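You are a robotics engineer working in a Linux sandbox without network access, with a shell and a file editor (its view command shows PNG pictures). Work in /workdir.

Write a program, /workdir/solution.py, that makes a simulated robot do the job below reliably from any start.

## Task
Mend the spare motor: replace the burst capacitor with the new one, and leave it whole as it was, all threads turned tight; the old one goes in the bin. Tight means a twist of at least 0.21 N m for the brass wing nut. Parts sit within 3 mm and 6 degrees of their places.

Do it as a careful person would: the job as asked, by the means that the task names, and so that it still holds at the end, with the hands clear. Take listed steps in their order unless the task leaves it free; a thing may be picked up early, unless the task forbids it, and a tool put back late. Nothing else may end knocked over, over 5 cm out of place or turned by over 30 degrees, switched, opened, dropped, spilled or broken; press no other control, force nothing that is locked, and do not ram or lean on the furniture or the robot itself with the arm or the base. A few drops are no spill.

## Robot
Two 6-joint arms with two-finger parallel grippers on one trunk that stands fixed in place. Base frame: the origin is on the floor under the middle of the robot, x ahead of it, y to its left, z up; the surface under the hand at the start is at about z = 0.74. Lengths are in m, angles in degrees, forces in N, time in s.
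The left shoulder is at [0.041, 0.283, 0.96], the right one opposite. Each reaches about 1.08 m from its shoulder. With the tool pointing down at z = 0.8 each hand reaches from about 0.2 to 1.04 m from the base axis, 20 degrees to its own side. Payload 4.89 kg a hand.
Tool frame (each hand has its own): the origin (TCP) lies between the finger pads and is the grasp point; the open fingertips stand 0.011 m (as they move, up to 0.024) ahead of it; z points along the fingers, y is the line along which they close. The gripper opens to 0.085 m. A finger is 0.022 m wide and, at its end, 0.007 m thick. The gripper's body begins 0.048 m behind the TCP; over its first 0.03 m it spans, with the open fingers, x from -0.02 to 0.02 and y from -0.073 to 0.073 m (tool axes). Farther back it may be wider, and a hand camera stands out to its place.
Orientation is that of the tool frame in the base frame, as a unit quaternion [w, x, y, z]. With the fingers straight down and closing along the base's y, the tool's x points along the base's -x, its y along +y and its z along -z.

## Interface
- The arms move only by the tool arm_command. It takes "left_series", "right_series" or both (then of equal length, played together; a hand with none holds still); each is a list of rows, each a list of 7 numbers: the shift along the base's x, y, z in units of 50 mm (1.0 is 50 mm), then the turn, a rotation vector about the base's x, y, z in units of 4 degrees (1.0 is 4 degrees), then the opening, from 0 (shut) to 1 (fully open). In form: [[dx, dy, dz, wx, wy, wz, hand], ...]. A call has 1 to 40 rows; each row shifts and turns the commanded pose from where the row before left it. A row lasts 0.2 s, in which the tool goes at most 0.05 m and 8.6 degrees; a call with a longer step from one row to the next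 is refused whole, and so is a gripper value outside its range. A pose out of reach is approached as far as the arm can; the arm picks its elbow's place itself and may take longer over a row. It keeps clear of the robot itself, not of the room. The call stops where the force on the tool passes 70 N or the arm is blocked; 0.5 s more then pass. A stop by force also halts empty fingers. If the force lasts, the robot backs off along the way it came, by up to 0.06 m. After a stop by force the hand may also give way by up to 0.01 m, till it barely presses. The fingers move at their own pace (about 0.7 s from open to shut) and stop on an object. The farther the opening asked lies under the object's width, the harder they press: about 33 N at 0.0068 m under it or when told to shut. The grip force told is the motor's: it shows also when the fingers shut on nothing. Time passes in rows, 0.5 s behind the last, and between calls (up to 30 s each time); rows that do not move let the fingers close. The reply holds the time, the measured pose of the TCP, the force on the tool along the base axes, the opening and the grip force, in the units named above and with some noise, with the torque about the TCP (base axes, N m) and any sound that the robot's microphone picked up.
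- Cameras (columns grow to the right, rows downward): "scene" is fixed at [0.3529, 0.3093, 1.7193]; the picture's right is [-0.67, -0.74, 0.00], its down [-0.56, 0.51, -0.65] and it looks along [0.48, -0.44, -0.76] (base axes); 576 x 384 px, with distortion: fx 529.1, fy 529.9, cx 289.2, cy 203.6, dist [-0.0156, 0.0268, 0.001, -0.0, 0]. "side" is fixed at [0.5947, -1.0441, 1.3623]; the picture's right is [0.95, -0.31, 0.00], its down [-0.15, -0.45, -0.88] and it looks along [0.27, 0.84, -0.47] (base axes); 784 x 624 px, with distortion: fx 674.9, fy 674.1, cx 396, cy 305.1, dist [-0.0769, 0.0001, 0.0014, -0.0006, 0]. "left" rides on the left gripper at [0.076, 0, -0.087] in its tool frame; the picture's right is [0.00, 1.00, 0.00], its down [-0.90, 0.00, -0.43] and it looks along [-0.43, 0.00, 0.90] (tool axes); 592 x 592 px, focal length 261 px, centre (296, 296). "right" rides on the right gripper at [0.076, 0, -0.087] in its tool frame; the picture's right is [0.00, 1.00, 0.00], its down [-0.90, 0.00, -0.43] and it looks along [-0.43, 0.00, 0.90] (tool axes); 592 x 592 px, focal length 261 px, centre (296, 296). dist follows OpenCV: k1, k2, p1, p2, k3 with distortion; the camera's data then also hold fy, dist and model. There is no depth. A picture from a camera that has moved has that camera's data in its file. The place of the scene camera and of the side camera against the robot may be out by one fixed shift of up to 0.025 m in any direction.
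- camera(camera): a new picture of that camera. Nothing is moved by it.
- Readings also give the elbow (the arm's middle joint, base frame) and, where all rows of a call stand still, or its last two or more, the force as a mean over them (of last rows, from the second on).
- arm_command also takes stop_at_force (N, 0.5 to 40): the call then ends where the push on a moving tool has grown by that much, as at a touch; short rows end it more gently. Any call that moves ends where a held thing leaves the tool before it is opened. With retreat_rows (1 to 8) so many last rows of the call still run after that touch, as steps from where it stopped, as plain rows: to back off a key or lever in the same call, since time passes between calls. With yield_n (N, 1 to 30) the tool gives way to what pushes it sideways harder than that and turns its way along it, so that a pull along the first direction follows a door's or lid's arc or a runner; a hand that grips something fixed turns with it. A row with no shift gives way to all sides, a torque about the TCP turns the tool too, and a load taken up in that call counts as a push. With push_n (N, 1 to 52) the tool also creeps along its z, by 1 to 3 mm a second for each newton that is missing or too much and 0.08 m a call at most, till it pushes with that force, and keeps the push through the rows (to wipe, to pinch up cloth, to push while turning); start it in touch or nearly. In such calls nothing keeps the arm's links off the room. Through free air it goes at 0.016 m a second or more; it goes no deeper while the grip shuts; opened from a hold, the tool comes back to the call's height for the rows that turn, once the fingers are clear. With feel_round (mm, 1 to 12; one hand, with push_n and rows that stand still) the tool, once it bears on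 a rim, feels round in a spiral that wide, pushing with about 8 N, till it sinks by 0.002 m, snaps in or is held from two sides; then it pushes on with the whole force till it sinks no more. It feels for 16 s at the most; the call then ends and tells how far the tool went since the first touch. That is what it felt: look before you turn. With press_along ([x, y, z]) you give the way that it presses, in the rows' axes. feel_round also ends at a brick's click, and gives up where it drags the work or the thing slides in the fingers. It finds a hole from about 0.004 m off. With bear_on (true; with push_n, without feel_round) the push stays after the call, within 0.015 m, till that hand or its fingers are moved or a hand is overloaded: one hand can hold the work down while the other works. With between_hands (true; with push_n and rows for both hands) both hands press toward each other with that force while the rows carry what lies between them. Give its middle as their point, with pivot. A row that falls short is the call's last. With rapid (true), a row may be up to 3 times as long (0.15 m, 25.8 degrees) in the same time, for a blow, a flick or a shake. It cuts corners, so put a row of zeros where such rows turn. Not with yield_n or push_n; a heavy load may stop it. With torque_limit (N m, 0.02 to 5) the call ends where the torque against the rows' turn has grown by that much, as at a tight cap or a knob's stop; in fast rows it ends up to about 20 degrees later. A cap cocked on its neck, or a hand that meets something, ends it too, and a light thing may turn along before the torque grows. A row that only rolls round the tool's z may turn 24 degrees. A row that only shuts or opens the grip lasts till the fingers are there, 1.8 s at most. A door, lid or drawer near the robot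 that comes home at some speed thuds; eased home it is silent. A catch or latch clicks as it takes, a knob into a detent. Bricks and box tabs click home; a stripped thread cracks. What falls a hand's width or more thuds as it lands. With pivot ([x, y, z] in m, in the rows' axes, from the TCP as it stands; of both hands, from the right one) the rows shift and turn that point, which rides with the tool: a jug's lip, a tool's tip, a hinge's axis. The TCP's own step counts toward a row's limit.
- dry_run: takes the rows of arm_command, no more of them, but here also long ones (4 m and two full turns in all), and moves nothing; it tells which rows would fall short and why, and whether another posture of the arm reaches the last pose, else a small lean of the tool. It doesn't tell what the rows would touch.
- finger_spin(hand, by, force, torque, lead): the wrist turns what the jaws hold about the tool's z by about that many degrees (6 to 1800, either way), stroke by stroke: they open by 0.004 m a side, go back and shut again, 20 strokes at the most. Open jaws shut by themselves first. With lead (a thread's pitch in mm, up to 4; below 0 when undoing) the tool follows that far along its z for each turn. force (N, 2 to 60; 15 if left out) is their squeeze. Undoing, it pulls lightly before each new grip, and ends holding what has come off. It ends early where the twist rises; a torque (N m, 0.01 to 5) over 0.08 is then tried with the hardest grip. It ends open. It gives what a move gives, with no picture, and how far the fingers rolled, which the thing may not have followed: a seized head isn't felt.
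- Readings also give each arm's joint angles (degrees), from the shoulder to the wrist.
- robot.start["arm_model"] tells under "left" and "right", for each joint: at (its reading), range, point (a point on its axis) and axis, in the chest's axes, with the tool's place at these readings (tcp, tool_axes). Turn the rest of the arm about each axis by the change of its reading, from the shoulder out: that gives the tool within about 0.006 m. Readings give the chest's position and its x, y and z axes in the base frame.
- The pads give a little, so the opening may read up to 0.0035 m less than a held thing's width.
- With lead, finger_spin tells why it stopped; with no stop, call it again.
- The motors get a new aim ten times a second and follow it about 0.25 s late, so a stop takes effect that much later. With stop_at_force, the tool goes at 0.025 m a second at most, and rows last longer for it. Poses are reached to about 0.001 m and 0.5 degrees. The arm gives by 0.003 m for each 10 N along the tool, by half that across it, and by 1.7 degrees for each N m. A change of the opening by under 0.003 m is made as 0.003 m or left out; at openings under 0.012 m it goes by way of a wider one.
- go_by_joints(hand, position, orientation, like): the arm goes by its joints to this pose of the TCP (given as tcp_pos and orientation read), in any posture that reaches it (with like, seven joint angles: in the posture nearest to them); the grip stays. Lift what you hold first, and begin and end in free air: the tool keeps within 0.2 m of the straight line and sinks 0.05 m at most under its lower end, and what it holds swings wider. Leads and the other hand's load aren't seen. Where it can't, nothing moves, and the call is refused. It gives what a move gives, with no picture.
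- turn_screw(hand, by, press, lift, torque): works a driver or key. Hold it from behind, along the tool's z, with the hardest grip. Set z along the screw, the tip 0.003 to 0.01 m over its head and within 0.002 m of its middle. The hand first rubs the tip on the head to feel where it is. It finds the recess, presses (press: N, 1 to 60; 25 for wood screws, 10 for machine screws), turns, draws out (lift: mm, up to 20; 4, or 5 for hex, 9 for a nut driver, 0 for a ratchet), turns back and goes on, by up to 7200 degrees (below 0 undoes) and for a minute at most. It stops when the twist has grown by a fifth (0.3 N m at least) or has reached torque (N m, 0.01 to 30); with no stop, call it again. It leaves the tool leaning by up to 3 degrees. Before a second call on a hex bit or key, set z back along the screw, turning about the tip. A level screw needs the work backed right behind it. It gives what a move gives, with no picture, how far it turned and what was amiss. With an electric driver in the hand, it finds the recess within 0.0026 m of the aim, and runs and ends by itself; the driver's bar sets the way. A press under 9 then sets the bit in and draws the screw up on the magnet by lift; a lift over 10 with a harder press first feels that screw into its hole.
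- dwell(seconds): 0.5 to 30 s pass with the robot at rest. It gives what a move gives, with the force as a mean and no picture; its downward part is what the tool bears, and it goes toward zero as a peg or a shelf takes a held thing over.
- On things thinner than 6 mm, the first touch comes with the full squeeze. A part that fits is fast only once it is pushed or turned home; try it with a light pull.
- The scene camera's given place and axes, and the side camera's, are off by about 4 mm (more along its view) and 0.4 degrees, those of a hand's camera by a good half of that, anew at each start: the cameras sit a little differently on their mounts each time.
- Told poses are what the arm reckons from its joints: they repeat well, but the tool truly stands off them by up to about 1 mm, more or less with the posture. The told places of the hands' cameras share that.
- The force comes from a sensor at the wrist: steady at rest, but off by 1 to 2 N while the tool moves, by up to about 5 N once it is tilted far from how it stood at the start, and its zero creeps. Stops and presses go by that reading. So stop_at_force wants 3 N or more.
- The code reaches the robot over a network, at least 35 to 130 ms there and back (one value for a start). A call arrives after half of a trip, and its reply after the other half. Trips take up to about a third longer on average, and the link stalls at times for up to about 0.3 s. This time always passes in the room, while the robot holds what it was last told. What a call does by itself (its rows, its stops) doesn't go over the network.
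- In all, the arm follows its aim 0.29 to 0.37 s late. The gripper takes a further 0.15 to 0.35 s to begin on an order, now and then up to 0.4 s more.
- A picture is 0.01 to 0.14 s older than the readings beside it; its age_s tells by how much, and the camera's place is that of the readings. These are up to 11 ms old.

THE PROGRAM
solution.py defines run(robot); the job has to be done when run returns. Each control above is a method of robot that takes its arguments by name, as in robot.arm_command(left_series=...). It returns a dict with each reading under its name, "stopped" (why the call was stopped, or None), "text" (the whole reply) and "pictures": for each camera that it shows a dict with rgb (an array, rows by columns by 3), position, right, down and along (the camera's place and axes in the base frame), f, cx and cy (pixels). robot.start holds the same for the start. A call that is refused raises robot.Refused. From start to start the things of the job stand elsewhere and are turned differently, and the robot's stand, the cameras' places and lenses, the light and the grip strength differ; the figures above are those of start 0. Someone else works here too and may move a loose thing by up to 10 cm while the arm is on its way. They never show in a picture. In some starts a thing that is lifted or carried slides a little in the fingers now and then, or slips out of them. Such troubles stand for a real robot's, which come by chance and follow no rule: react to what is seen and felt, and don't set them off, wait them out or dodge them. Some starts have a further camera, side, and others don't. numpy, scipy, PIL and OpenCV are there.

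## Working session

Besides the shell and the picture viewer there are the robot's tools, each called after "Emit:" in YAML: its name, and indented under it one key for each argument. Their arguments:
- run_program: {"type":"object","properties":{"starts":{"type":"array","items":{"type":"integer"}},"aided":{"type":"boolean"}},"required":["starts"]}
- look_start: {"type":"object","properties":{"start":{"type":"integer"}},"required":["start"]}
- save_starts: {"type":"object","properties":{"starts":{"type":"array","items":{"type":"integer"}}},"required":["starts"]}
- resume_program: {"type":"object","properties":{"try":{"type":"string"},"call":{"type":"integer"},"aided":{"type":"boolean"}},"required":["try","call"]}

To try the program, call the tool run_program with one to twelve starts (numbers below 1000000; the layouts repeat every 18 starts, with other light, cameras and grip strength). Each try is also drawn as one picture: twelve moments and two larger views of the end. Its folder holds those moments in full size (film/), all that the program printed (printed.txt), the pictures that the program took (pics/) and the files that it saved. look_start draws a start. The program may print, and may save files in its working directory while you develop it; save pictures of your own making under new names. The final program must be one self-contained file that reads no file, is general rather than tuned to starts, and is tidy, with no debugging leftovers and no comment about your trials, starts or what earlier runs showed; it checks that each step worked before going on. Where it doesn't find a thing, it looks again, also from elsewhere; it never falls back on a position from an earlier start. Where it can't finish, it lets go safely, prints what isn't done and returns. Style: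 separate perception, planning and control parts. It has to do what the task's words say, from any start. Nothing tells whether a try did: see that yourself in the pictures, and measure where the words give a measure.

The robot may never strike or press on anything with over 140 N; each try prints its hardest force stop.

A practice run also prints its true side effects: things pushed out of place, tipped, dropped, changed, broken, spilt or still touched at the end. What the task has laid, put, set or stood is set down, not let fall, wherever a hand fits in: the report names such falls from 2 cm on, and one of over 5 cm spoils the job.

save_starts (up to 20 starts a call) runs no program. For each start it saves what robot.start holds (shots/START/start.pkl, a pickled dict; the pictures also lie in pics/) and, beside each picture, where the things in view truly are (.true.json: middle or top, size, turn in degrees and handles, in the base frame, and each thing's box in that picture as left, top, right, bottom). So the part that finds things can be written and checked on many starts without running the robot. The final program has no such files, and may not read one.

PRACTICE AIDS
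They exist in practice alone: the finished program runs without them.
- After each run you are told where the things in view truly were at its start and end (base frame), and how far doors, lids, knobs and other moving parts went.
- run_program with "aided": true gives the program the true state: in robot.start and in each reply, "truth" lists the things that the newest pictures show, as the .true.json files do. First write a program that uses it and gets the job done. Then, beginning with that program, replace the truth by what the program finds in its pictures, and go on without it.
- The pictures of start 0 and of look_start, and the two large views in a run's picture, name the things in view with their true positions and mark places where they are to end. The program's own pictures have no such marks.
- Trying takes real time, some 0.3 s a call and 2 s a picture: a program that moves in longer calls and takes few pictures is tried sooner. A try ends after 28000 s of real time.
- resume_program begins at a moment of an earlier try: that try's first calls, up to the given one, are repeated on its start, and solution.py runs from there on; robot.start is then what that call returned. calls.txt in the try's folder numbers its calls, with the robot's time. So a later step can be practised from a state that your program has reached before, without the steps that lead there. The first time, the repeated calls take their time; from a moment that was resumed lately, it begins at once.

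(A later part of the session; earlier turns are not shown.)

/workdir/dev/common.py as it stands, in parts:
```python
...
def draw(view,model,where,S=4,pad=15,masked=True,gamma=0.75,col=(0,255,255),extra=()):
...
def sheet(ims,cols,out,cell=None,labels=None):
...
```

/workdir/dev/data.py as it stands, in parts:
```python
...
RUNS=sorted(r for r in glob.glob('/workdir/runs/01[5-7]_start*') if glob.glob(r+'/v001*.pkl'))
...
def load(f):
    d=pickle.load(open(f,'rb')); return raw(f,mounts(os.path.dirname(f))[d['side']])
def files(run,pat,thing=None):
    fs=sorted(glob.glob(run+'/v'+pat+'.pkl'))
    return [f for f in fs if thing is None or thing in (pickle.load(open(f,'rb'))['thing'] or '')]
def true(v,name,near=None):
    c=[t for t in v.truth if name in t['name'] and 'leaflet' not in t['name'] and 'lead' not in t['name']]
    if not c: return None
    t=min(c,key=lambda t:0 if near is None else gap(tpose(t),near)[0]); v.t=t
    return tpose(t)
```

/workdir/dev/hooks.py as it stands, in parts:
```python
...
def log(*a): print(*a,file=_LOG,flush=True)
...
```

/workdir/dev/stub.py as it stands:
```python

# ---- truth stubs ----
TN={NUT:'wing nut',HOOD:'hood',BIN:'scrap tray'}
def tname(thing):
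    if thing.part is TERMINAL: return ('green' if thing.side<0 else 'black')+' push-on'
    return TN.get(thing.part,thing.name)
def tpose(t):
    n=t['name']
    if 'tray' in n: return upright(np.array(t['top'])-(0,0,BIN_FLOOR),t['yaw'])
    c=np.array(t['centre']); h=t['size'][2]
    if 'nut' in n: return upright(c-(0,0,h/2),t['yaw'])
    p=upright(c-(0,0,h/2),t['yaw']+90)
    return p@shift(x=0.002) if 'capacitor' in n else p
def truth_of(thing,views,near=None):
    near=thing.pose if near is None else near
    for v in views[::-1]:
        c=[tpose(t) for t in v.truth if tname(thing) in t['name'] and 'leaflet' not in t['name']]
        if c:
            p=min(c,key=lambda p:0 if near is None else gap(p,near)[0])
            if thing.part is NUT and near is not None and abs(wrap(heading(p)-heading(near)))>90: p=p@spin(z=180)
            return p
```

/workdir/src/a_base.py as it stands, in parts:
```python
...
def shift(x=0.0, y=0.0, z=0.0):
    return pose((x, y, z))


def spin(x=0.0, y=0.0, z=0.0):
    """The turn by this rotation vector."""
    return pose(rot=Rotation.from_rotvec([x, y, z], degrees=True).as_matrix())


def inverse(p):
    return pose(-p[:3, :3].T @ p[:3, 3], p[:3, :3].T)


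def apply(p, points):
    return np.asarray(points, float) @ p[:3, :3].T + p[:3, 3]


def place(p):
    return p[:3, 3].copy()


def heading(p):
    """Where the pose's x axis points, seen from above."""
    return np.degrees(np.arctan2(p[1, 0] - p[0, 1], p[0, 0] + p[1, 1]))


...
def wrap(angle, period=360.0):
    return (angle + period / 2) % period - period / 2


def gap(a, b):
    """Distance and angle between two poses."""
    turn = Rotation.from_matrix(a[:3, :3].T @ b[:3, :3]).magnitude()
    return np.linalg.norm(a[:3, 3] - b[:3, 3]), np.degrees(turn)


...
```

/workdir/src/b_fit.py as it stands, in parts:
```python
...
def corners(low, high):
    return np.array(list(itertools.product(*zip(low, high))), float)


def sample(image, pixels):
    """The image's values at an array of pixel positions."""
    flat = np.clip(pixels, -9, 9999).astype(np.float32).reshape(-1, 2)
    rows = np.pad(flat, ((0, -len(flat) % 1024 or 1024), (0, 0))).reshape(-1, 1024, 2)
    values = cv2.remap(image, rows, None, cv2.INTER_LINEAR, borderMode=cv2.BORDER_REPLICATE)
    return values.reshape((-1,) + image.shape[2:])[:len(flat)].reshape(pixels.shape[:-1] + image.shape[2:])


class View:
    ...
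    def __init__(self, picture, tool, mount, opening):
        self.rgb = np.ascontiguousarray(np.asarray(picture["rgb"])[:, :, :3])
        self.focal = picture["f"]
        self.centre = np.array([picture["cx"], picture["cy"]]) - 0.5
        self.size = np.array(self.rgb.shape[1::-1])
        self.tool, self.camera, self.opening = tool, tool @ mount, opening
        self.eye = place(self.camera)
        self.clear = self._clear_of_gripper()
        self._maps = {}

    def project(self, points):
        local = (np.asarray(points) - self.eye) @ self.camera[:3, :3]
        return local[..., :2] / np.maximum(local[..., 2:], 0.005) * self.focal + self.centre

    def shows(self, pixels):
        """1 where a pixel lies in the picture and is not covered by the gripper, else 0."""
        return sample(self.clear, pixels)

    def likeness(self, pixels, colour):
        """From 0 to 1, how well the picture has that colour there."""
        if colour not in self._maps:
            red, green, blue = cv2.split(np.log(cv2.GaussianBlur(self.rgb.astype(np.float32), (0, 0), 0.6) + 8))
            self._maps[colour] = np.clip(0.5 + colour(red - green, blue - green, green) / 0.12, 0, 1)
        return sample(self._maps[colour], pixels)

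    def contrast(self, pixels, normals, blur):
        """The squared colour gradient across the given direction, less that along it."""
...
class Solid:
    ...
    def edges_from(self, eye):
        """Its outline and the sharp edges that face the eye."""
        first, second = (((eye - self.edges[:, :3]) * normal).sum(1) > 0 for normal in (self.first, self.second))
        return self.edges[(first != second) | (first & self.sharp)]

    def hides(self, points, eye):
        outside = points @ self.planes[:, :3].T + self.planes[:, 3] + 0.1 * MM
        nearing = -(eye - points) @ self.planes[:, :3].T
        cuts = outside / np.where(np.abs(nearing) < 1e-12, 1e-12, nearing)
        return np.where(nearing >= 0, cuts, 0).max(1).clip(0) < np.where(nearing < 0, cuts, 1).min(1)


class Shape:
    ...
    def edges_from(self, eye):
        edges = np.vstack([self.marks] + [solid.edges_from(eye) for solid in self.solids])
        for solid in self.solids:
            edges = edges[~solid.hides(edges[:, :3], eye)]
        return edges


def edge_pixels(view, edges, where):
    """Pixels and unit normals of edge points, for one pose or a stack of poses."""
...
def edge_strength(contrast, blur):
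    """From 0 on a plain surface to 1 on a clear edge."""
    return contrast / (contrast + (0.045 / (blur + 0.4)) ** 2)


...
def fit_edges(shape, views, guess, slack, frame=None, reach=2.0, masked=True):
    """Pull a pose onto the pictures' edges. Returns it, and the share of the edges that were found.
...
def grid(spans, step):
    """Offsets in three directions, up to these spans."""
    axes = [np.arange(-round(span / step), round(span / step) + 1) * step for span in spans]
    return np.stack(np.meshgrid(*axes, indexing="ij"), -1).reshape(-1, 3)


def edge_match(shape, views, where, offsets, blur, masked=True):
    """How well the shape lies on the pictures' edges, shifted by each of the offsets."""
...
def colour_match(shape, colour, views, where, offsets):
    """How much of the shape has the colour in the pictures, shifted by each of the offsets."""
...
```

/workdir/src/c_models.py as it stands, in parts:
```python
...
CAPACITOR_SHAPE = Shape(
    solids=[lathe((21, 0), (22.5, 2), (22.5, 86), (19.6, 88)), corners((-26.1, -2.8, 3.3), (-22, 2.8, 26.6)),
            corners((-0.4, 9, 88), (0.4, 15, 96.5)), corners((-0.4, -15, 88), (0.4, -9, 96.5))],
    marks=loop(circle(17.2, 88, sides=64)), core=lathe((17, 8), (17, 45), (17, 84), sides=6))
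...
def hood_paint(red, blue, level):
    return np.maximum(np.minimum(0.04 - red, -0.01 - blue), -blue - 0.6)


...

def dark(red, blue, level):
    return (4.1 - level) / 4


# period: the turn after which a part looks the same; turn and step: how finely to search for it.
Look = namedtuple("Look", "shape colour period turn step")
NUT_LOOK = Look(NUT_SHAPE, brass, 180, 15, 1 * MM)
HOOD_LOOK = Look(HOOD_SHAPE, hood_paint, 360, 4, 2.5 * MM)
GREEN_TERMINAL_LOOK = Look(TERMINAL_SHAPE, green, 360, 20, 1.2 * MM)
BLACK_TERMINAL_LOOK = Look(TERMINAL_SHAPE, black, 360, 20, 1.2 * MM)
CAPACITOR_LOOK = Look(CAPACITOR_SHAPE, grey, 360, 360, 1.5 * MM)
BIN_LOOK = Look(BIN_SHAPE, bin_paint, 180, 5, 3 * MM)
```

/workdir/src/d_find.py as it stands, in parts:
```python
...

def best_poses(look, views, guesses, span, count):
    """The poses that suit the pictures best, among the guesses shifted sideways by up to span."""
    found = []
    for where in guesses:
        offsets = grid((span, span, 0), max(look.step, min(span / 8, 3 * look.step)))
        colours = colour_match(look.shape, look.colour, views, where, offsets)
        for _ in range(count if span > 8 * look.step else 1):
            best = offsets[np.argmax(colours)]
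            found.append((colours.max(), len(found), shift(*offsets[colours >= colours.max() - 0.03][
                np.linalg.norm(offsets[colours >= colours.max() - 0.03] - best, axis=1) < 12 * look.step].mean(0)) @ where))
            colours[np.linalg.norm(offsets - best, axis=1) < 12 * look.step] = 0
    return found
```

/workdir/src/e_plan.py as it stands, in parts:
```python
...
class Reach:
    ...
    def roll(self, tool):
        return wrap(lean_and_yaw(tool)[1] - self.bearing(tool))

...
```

View /workdir/v/a.png

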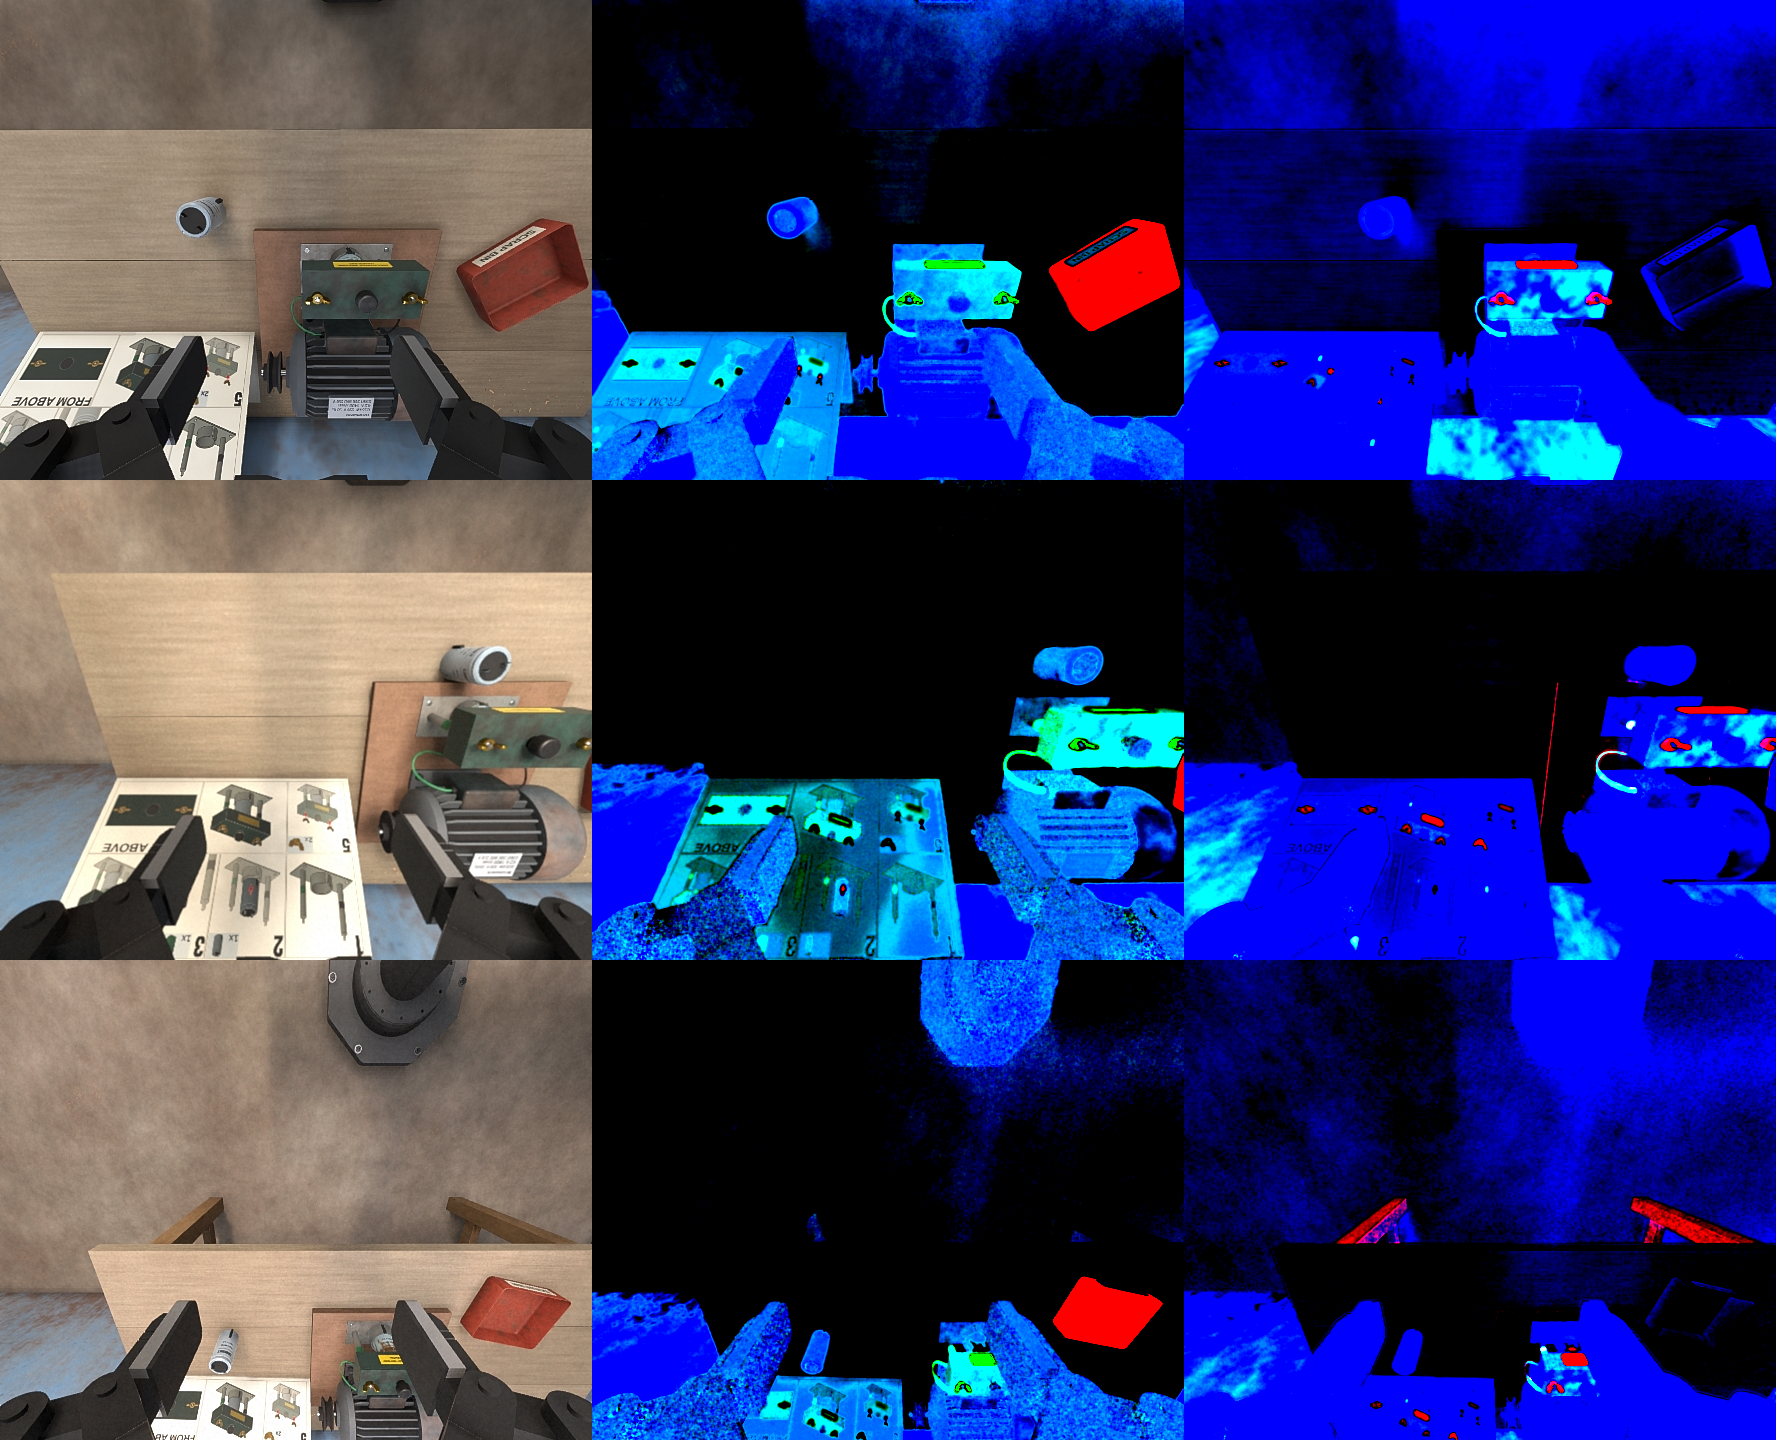

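```bash
cd /workdir && python - <<'E'
s=open('src/d_find.py').read()
s=s[:s.index('def best_poses')]+'''def middle_of(look):
    return (look.shape.corners.min(0) + look.shape.corners.max(0)) / 2 * (0, 0, 1)


def resting(look, turn, point):
    """The pose of a part that is turned so and rests with its middle over this point."""
    over = apply(turn, middle_of(look))
    return shift(point[0] - over[0], point[1] - over[1], point[2] - apply(turn, look.shape.corners)[:, 2].min()) @ turn


def turned_about(look, where, span):
    """Poses turned about the vertical, by up to span either way."""
    span = min(span, look.period / 2 - 1e-6)
    count = int(span / look.turn)
    pivot = shift(*apply(where, middle_of(look)))
    return [pivot @ spin(z=k * look.turn) @ inverse(pivot) @ where for k in range(-count, count + 1)]


def likely_places(look, views, guesses, spans, count):
    """The shifts, within these spans, that take the guesses to patches of the part's colour."""
    step = 2 * look.step
    offsets = grid((*spans, 0), step)
    match = np.max([colour_match(look.shape, look.colour, views, where, offsets)
                    for where in guesses[::len(guesses) // 6 + 1]], 0).reshape(2 * round(spans[0] / step) + 1, -1)
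    size = np.ptp(look.shape.corners[:, :2], axis=0).mean()
    peaks = (cv2.GaussianBlur(match, (0, 0), 0.08 * size / step) - cv2.GaussianBlur(match, (0, 0), 0.6 * size / step)).ravel()
    places = []
    while len(places) < count and peaks.max() > 0.08:
        places.append(offsets[np.argmax(peaks)])
        peaks[np.linalg.norm(offsets - places[-1], axis=1) < 0.6 * size] = 0
    return places


def search(look, views, guesses, spans, slack, wanted=None):
    """The pose that suits the pictures best, near the guesses shifted within these spans, and its score.

    slack is for fit_edges, in the base axes; wanted may rule out poses.
    """
    near = 6 * look.step
    places = [np.zeros(3)] if max(spans) <= 1.5 * near else likely_places(look, views, guesses, spans, 6)
    around = grid((*np.minimum(spans, 1.5 * near if len(places) == 1 else near), 0), look.step)
    result = (None, 0.0)
    for offset in places:
        centre = apply(guesses[0], middle_of(look)) + offset
        seeing = [view for view in views if view.shows(view.project(apply(guesses[0], look.shape.core) + offset)).mean() > 0.3]
        if not seeing:
            continue
        distance = min(np.linalg.norm(view.eye - centre) for view in seeing)
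        blur = 1.2 if look.step / distance * seeing[0].focal < 2.2 else 2.0
        colours = np.array([colour_match(look.shape, look.colour, seeing, where, around + offset) for where in guesses])
        ranked = []
        for k in np.argsort(-colours.max(1))[:100]:
            likely = colours[k] >= 0.7 * colours.max()
            if likely.any():
                shifts = around[likely] + offset
                scores = edge_match(look.shape, seeing, guesses[k], shifts, blur) * colours[k][likely]
                ranked.append((scores.max(), k, shift(*shifts[np.argmax(scores)]) @ guesses[k]))
        for _, _, start in sorted(ranked, reverse=True)[:3]:
            where, share = fit_edges(look.shape, seeing, start, slack, shift(*apply(start, middle_of(look))), 1.5 * blur)
            score = share * colour_match(look.shape, look.colour, seeing, where, np.zeros((1, 3)))[0]
            if score > result[1] and (wanted is None or wanted(where)):
                result = (where, score)
    return result


def turned_to_key(views, capacitor):
    """The capacitor's pose, turned about its axis to where its dark key rib and its tabs show."""
    body, key = CAPACITOR_SHAPE.solids[:2]
    rib = np.array([(-0.0248, 0, z) for z in np.linspace(0.007, 0.023, 5)])
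    options = [capacitor @ spin(z=yaw) for yaw in np.arange(0, 360, 2.0)]
    votes, tabs = np.zeros(len(options)), np.zeros(len(options))
    for view in views:
        nearness = min(1, 0.25 / np.linalg.norm(view.eye - place(capacitor)))
        for k, where in enumerate(options):
            eye = apply(inverse(where), view.eye)
            pixels = view.project(apply(where, rib[~body.hides(rib, eye)]))
            votes[k] += nearness * ((view.likeness(pixels, dark) - 0.6) * view.shows(pixels)).sum() / len(rib)
            edges = np.vstack([solid.edges_from(eye) for solid in CAPACITOR_SHAPE.solids[2:]])
            pixels, normals = edge_pixels(view, edges, where)
            tabs[k] += nearness * (edge_strength(view.contrast(pixels, normals, 0.7), 0.7) * view.shows(pixels)).mean()
    best = np.argmax(votes + tabs)
    return options[best], votes[best] - votes[best - len(options) // 2]
'''
open('src/d_find.py','w').write(s)
s=open('src/c_models.py').read()
s=s.replace("np.maximum(np.minimum(0.04 - red, -0.01 - blue), -blue - 0.6)","np.maximum(np.minimum(0.05 - red, -0.03 - red - blue), -blue - 0.6)")
open('src/c_models.py','w').write(s)
s=open('src/b_fit.py').read()
s=s.replace("""    rows = np.pad(flat, ((0, -len(flat) % 1024 or 1024), (0, 0))).reshape(-1, 1024, 2)
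    values = cv2.remap(image, rows, None,""","""    width = int(np.sqrt(len(flat))) + 1
    rows = np.zeros((width * width, 2), np.float32)
    rows[:len(flat)] = flat
    values = cv2.remap(image, rows.reshape(width, width, 2), None,""")
open('src/b_fit.py','w').write(s)
E
cat > dev/t10.py <<'E'
exec(open('/workdir/dev/data.py').read())
def dv(p,q,per=360): return np.r_[(place(q)-place(p))*1000,wrap(heading(q)-heading(p),per)] if q is not None else np.full(4,np.nan)
for R in RUNS:
    t0=time.time(); V=[load(f) for f in files(R,'00[5-8]*')]; out=[]
    S=[load(f) for f in files(R,'00[34]*')]
    for n,look,z,views in (('hood',HOOD_LOOK,0.848,S),('hood',HOOD_LOOK,0.848,[V[0],V[2]]),('new cap',CAPACITOR_LOOK,.74,V),('scrap tray',BIN_LOOK,.74,V)):
        p=[x for x in (true(v,n) for v in V) if x is not None][0]
        g=turned_about(look,shift(0.8,0,z),40 if n=='hood' else 180)
        q,s=search(look,views,g,(0.25,0.6),(.003,.003,.001,0,0,3))
        q2,s2=search(look,views,g,(0.25,0.6),(.003,.003,.001,0,0,3),lambda w:gap(w,p)[0]>0.03)
        k=''
        if n=='new cap' and q is not None: q,k=turned_to_key(views,q); k=round(k,1)
        out.append(f'{dv(p,q,look.period).round(1)} {s:.2f}/{s2:.2f} {k}')
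    print(R[-11:],*out,round(time.time()-t0),sep=' | ',flush=True)
E
python dev/t10.py
```

```text
015_start15 | [-1.1 -0.2 -0.1 -0. ] 0.64/0.26  | [-0.5  0.4  0.3  0.1] 0.62/0.25  | [-0.8  0.5 -1.1 -1.5] 0.50/0.20 0.9 | [ 1.2  1.3 -3.8 -0.5] 0.65/0.13  | 7
/016_start0 | [  62.7 -461.6   -0.5  -14. ] 0.42/0.42  | [-0.3  0.   1.4 -0.1] 0.66/0.31  | [ 0.5  0.4 -0.4 -2.7] 0.65/0.24 0.7 | [ 0.5  0.8 -1.7  0.5] 0.67/0.14  | 6
016_start11 | [-1.2 -1.1  0.6  0.3] 0.72/0.39  | [-0.8 -0.2  1.6  0.1] 0.54/0.20  | [-1.   0.8  0.9  0.4] 0.40/0.08 1.0 | [-0.6  0.2 -0.9 -0.2] 0.56/0.15  | 6
016_start17 | [ 1.5 -1.4 -0.3  0.3] 0.67/0.29  | [ 0.9 -1.2  0.1 -0. ] 0.58/0.25  | [-0.2 -1.7 -0.6 -3.1] 0.57/0.16 0.5 | [ 2.2 -0.5 -4.1  0.2] 0.63/0.12  | 7
/016_start2 | [ 1.4 -1.8 -0.9  0.2] 0.60/0.23  | [ 1.  -0.3  1.5  0.3] 0.54/0.18  | [ 0.9 -0.5  0.4  0. ] 0.49/0.15 0.1 | [ 0.2 -0.9  0.9 -2.7] 0.47/0.11  | 7
/016_start5 | [-0.1 -1.1 -0.   0. ] 0.72/0.26  | [-0.1 -0.1  0.7 -0. ] 0.57/0.20  | [ 0.1 -0.5  0.7 -1.4] 0.53/0.08 0.1 | [ 0.6  0.1 -2.4 -0.9] 0.50/0.16  | 7
/016_start8 | [ 0.3 36.6 -0.1 -0.2] 0.38/0.38  | [ 0.1 -0.5 -0.   0.1] 0.56/0.15  | [-0.5  0.2 -0.7  1.9] 0.47/0.24 0.3 | [-1.5  1.1 -2.  -0.3] 0.61/0.14  | 7
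/017_start1 | [-2.4 -0.9  2.2 -0.6] 0.54/0.24  | [-0.9 -0.2  0.9 -0.2] 0.56/0.17  | [-0.4 -0.1  0.  -0.3] 0.50/0.15 0.2 | [ 0.5  1.1 -2.5  0. ] 0.58/0.12  | 7
017_start10 | [ 3.3 -1.6 -0.9  1.1] 0.34/0.27  | [-0.9 -0.5  0.2 -0. ] 0.57/0.19  | [  -1.2   -0.2    0.  -172.3] 0.56/0.05 1.0 | [-2.2 -1.6 -1.5  0.4] 0.58/0.14  | 7
017_start12 | [13.7 39.  -0.7 -3.4] 0.38/0.38  | [0.6 0.7 0.7 0.5] 0.49/0.20  | [ 0.4 -0.2  0.2  0.3] 0.60/0.24 0.1 | [ 1.2  1.2 -2.4 -0.4] 0.59/0.11  | 8
017_start13 | [ 0.  -1.5  1.2  0.1] 0.61/0.28  | [ 0.3 -0.9  1.   0.3] 0.56/0.18  | [ 0.4 -0.8 -0.1 -0.1] 0.53/0.10 0.7 | [ 0.8 -0.3 -2.  -0.4] 0.60/0.14  | 7
017_start14 | [  23.4 -388.5   -0.6  -24.6] 0.15/0.15  | [-1.3 -0.2  1.4  0.6] 0.45/0.20  | [ -0.7   1.3   0.5 -59.1] 0.41/0.39 0.8 | [-2.4  1.  -0.7  0.1] 0.58/0.13  | 6
017_start17 | [ 2.2 -1.6 -0.8  0.4] 0.66/0.28  | [ 0.8 -1.3  0.1 -0.1] 0.58/0.25  | [-0.3 -1.8 -0.8 -2.7] 0.58/0.16 0.5 | [ 2.3 -0.5 -4.1  0.1] 0.63/0.11  | 7
/017_start2 | [ 1.5 -1.8 -1.   0.1] 0.61/0.23  | [ 0.8 -0.3  1.3  0.1] 0.55/0.22  | [  0.8  -0.5   0.3 176. ] 0.51/0.15 0.2 | [-1.6 -2.   2.   1.3] 0.45/0.11  | 7
/017_start3 | [-0.2  0.3  0.2  0.2] 0.61/0.17  | [-0.1 -0.1  0.6 -0.5] 0.55/0.25  | [-0.1  0.2 -0.6 -5.1] 0.47/0.20 0.8 | [ 1.1  0.9 -3.5 -0.1] 0.64/0.13  | 7
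/017_start6 | [-0.9 -0.2  1.3  0.1] 0.58/0.20  | [-0.6 -0.7  1.6 -0. ] 0.63/0.22  | [-0.3 -0.3  0.5 -0.7] 0.56/0.09 0.8 | [ 1.5  0.8 -2.6  0.1] 0.67/0.13  | 7
/017_start7 | [-0.6 -0.1 -0.3  0.4] 0.67/0.24  | [-0.7 -0.1  0.9  0.1] 0.57/0.25  | [-0.6  0.1  0.1 -1.2] 0.51/0.24 0.5 | [ 0.3  1.4 -2.5 -0.4] 0.56/0.13  | 7
/017_start8 | [ 0.3 36.6 -0.1 -0.2] 0.38/0.38  | [ 0.1 -0.6 -0.1  0. ] 0.59/0.15  | [-0.4  0.2 -0.8  1.4] 0.48/0.25 0.4 | [-1.3  1.1 -2.  -0.2] 0.61/0.14  | 7
/017_start9 | [ 1.4  0.1  1.  -0. ] 0.54/0.14  | [ 0.8  0.3  1.  -0.2] 0.53/0.15  | [ 0.6  0.5  0.1 -1.7] 0.42/0.13 0.6 | [ 0.5  1.3 -1.2 -0.8] 0.56/0.13  | 7
```

```bash
cd /workdir && python - <<'E'
s=open('src/d_find.py').read()
s=s[:s.index('def turned_to_key')]+'''def turned_to_key(views, capacitor):
    """The capacitor's pose, turned about its axis to where its dark key rib and its tabs show.

    Also tells by how much that is likelier than the opposite way round.
    """
    body, _, *tabs = CAPACITOR_SHAPE.solids
    rib = np.array([(-0.0248, 0, z) for z in np.linspace(0.007, 0.023, 5)])
    options = np.array([capacitor @ spin(z=yaw) for yaw in np.arange(0, 360, 2.0)])
    votes = np.zeros(len(options))
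    for view in views:
        eyes = [apply(inverse(where), view.eye) for where in options]
        pixels = view.project(np.array([apply(where, rib) for where in options]))
        shown = view.shows(pixels) * ~np.array([body.hides(rib, eye) for eye in eyes])
        if shown.any():
            level = sample(view.level, pixels)
            darker = np.median(level[shown > 0]) - level
            votes += (np.clip(darker / 0.5 - 0.7, -0.7, 1) * shown).mean(1)
        for k, (where, eye) in enumerate(zip(options, eyes)):
            pixels, normals = edge_pixels(view, np.vstack([tab.edges_from(eye) for tab in tabs]), where)
            votes[k] += 2 * (edge_strength(view.contrast(pixels, normals, 0.7), 0.7) * view.shows(pixels)).mean()
    best = np.argmax(votes)
    return options[best], votes[best] - np.roll(votes, len(votes) // 2 - best + 2)[:5].max()
'''
open('src/d_find.py','w').write(s)
s=open('src/b_fit.py').read()
s=s.replace("""        if colour not in self._maps:
            red, green, blue = cv2.split(np.log(cv2.GaussianBlur(self.rgb.astype(np.float32), (0, 0), 0.6) + 8))
            self._maps[colour] = np.clip(0.5 + colour(red - green, blue - green, green) / 0.12, 0, 1)
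""","""        if colour not in self._maps:
            self._maps[colour] = np.clip(0.5 + colour(self.red, self.blue, self.level) / 0.12, 0, 1)
""").replace("""        self._maps = {}
""","""        red, self.level, blue = cv2.split(np.log(cv2.GaussianBlur(self.rgb.astype(np.float32), (0, 0), 0.6) + 8))
        self.red, self.blue = red - self.level, blue - self.level
        self._maps = {}
""")
open('src/b_fit.py','w').write(s)
s=open('src/c_models.py').read()
s=s.replace('''def dark(red, blue, level):
    return (4.1 - level) / 4


''','')
open('src/c_models.py','w').write(s)
E
cat > dev/t11.py <<'E'
exec(open('/workdir/dev/data.py').read())
def dv(p,q,per=360): return np.r_[(place(q)-place(p))*1000,wrap(heading(q)-heading(p),per)] if q is not None else np.full(4,np.nan)
rng=np.random.default_rng(1); out={}
def case(key,fs,n,look,span,turn,near=None):
    V=[load(f) for f in fs]
    if not V: return
    p=true(V[0],n,V[0].d['guess'])
    if p is None or V[0].t.get('tilt',0)>3: return
    g=shift(*rng.uniform(-.6,.6,2)*span,0)@p@spin(z=rng.uniform(-.7,.7)*turn); t0=time.time()
    q,s=search(look,V,turned_about(look,g,turn),(span,span),(.002,.002,.0003,0,0,5)); k=0
    if n=='new cap' and q is not None and turn>10:
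        q,k=turned_to_key(V,q); q=fit_edges(look.shape,V,q,(.001,.001,0,0,0,3))[0]
    r=np.r_[dv(p,q,look.period),s,k,time.time()-t0]; out.setdefault(key,[]).append(r)
    if not(np.abs(r[:2]).max()<1.6 and abs(r[3])<4): print('BAD',key,V[0].name,r)
def first(R,step,thing=None,fn='take'): return [f for f in files(R,f'*{step}-{fn}',thing) if pickle.load(open(f,'rb'))['grip'] is None]
for R in RUNS:
    for f in first(R,'remove_nut'): case('nut stud',[f],'nut',NUT_LOOK,.005,180)
    for f in first(R,'remove_nut',fn='let_go')+first(R,'fit_nut'): case('nut table',[f],'nut',NUT_LOOK,.008,180)
    e=files(R,'*fit_nut-examine')
    for i in range(0,len(e),2): case('nut examine',e[i:i+2],'nut',NUT_LOOK,.03,180)
    for f in first(R,'remove_hood')+first(R,'fit_hood'): case('hood',[f],'hood',HOOD_LOOK,.01,8)
    case('new examine',files(R,'*seat_new-examine')[:2],'new cap',CAPACITOR_LOOK,.03,180)
    case('new seated',files(R,'*seat_new-examine')[-2:],'new cap',CAPACITOR_LOOK,.005,180)
    for f in first(R,'seat_new'): case('new hover',[f],'new cap',CAPACITOR_LOOK,.008,180)
    for f in first(R,'scrap_old'): case('old hover',[f],'burst',CAPACITOR_LOOK,.004,2)
    for f in first(R,'unplug','right'): case('green tab',[f],'green push',GREEN_TERMINAL_LOOK,.003,3)
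    for f in first(R,'unplug','left'): case('black tab',[f],'black push',BLACK_TERMINAL_LOOK,.003,3)
for k,r in out.items():
    r=np.array(r); print(f'{k:12s}',len(r),'mean',np.nanmean(r,0),'sd',np.nanstd(r[:,:4],0),'min s,k',r[:,4:6].min(0))
E
python dev/t11.py
```

```text
BAD nut stud 015_start15/v012_r_remove_nut-take [ -0.09   0.1   -0.02 -14.8    0.39   0.     0.08]
BAD nut table 016_start0/v016_r_remove_nut-let_go [  2.06   0.81  -0.05 -10.05   0.42   0.     0.06]
BAD nut examine 016_start0/v085_l_fit_nut-examine [ nan  nan  nan  nan 0.   0.   0.01]
BAD nut stud 016_start17/v012_r_remove_nut-take [ 0.08 -0.97 -0.05 12.94  0.4   0.    0.06]
BAD green tab 016_start17/v027_r_unplug-take [-0.16 -1.67 -0.1   1.39  0.66  0.    0.04]
BAD nut table 016_start2/v016_r_remove_nut-let_go [-1.67 -0.5  -0.05 -0.38  0.41  0.    0.07]
BAD nut examine 016_start5/v084_l_fit_nut-examine [-0.12  0.33 -0.09 10.41  0.48  0.    0.25]
BAD new examine 016_start5/v047_r_seat_new-examine [ 0.99 -0.96 -0.58 -4.39  0.55  0.9   0.18]
BAD nut stud 017_start1/v017_r_remove_nut-take [-0.43  2.6   0.01 -6.27  0.31  0.    0.06]
BAD black tab 017_start1/v032_r_unplug-take [ 0.19 -5.77 -0.05 -2.97  0.48  0.    0.04]
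BAD new hover 017_start10/v049_r_seat_new-take [  -0.44   -0.59   -0.24 -179.54    0.53    0.98    0.09]
BAD black tab 017_start10/v032_l_unplug-take [-0.06 -5.79 -0.04 -3.05  0.51  0.    0.04]
BAD nut stud 017_start14/v017_r_remove_nut-take [ 0.81  0.06 -0.02  6.19  0.37  0.    0.06]
BAD black tab 017_start14/v032_r_unplug-take [ 0.3  -4.88 -0.01 -4.47  0.42  0.    0.04]
BAD black tab 017_start2/v039_l_unplug-take [-0.58 -5.08 -0.08 -4.71  0.53  0.    0.04]
BAD nut stud 017_start3/v017_r_remove_nut-take [  0.22   0.06   0.   -15.7    0.4    0.     0.06]
BAD old hover 017_start6/v041_l_scrap_old-take [-0.38  3.09 -0.07 -0.57  0.3   0.    0.05]
BAD nut table 017_start7/v021_r_remove_nut-let_go [ 2.61  1.28 -0.06 -6.94  0.35  0.    0.06]
BAD new examine 017_start9/v047_r_seat_new-examine [-0.01 -0.08 -0.17 -4.    0.49  1.61  0.2 ]
nut stud     38 mean [ 0.15 -0.2   0.02 -0.52  0.64  0.    0.06] sd [0.33 0.64 0.04 4.31] min s,k [0.31 0.  ]
nut table    49 mean [ 0.18 -0.01 -0.02 -0.27  0.62  0.    0.07] sd [0.73 0.42 0.06 1.8 ] min s,k [0.35 0.  ]
nut examine  11 mean [ 0.13 -0.13 -0.19  1.25  0.59  0.    0.21] sd [0.38 0.28 0.27 3.19] min s,k [0. 0.]
hood         24 mean [ 0.34 -0.26  0.2   0.02  0.75  0.    0.09] sd [0.41 0.4  0.35 0.16] min s,k [0.63 0.  ]
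new examine  18 mean [ 0.14 -0.24 -0.25 -0.56  0.55  1.46  0.18] sd [0.4  0.49 0.29 1.56] min s,k [0.42 0.76]
new seated   18 mean [ 0.28 -0.27 -0.02 -0.59  0.62  1.82  0.18] sd [0.5  0.48 0.36 1.8 ] min s,k [0.46 1.06]
new hover    18 mean [ 0.06 -0.14  0.18 -9.91  0.53  1.36  0.09] sd [ 0.45  0.67  0.21 41.15] min s,k [0.33 0.58]
old hover    19 mean [-0.06 -0.1  -0.06 -0.31  0.36  0.    0.05] sd [0.29 0.86 0.21 0.78] min s,k [0.26 0.  ]
green tab    18 mean [ 0.15 -0.47 -0.01 -0.71  0.62  0.    0.04] sd [0.39 0.55 0.04 1.19] min s,k [0.48 0.  ]
black tab    18 mean [ 0.26 -1.64 -0.09 -2.12  0.51  0.    0.04] sd [0.37 2.02 0.05 1.7 ] min s,k [0.42 0.  ]
```

```bash
cd /workdir && cat > dev/t12.py <<'E'
exec(open('/workdir/dev/data.py').read())
ims=[];L=[]
for f in ['017_start10/v049','016_start5/v047','016_start5/v048','017_start9/v047','017_start9/v048','017_start6/v041','017_start14/v049','017_start14/v052']:
    f=glob.glob('/workdir/runs/'+f+'*.pkl')[0]; v=load(f); p=true(v,'burst' if 'scrap' in f else 'new cap')
    ims.append(draw(v,CAPACITOR_SHAPE,p,5,pad=8)); L.append(v.name)
sheet(ims,4,'a',(440,620),L)
E
python dev/t12.py
```

```text
(no output)
```

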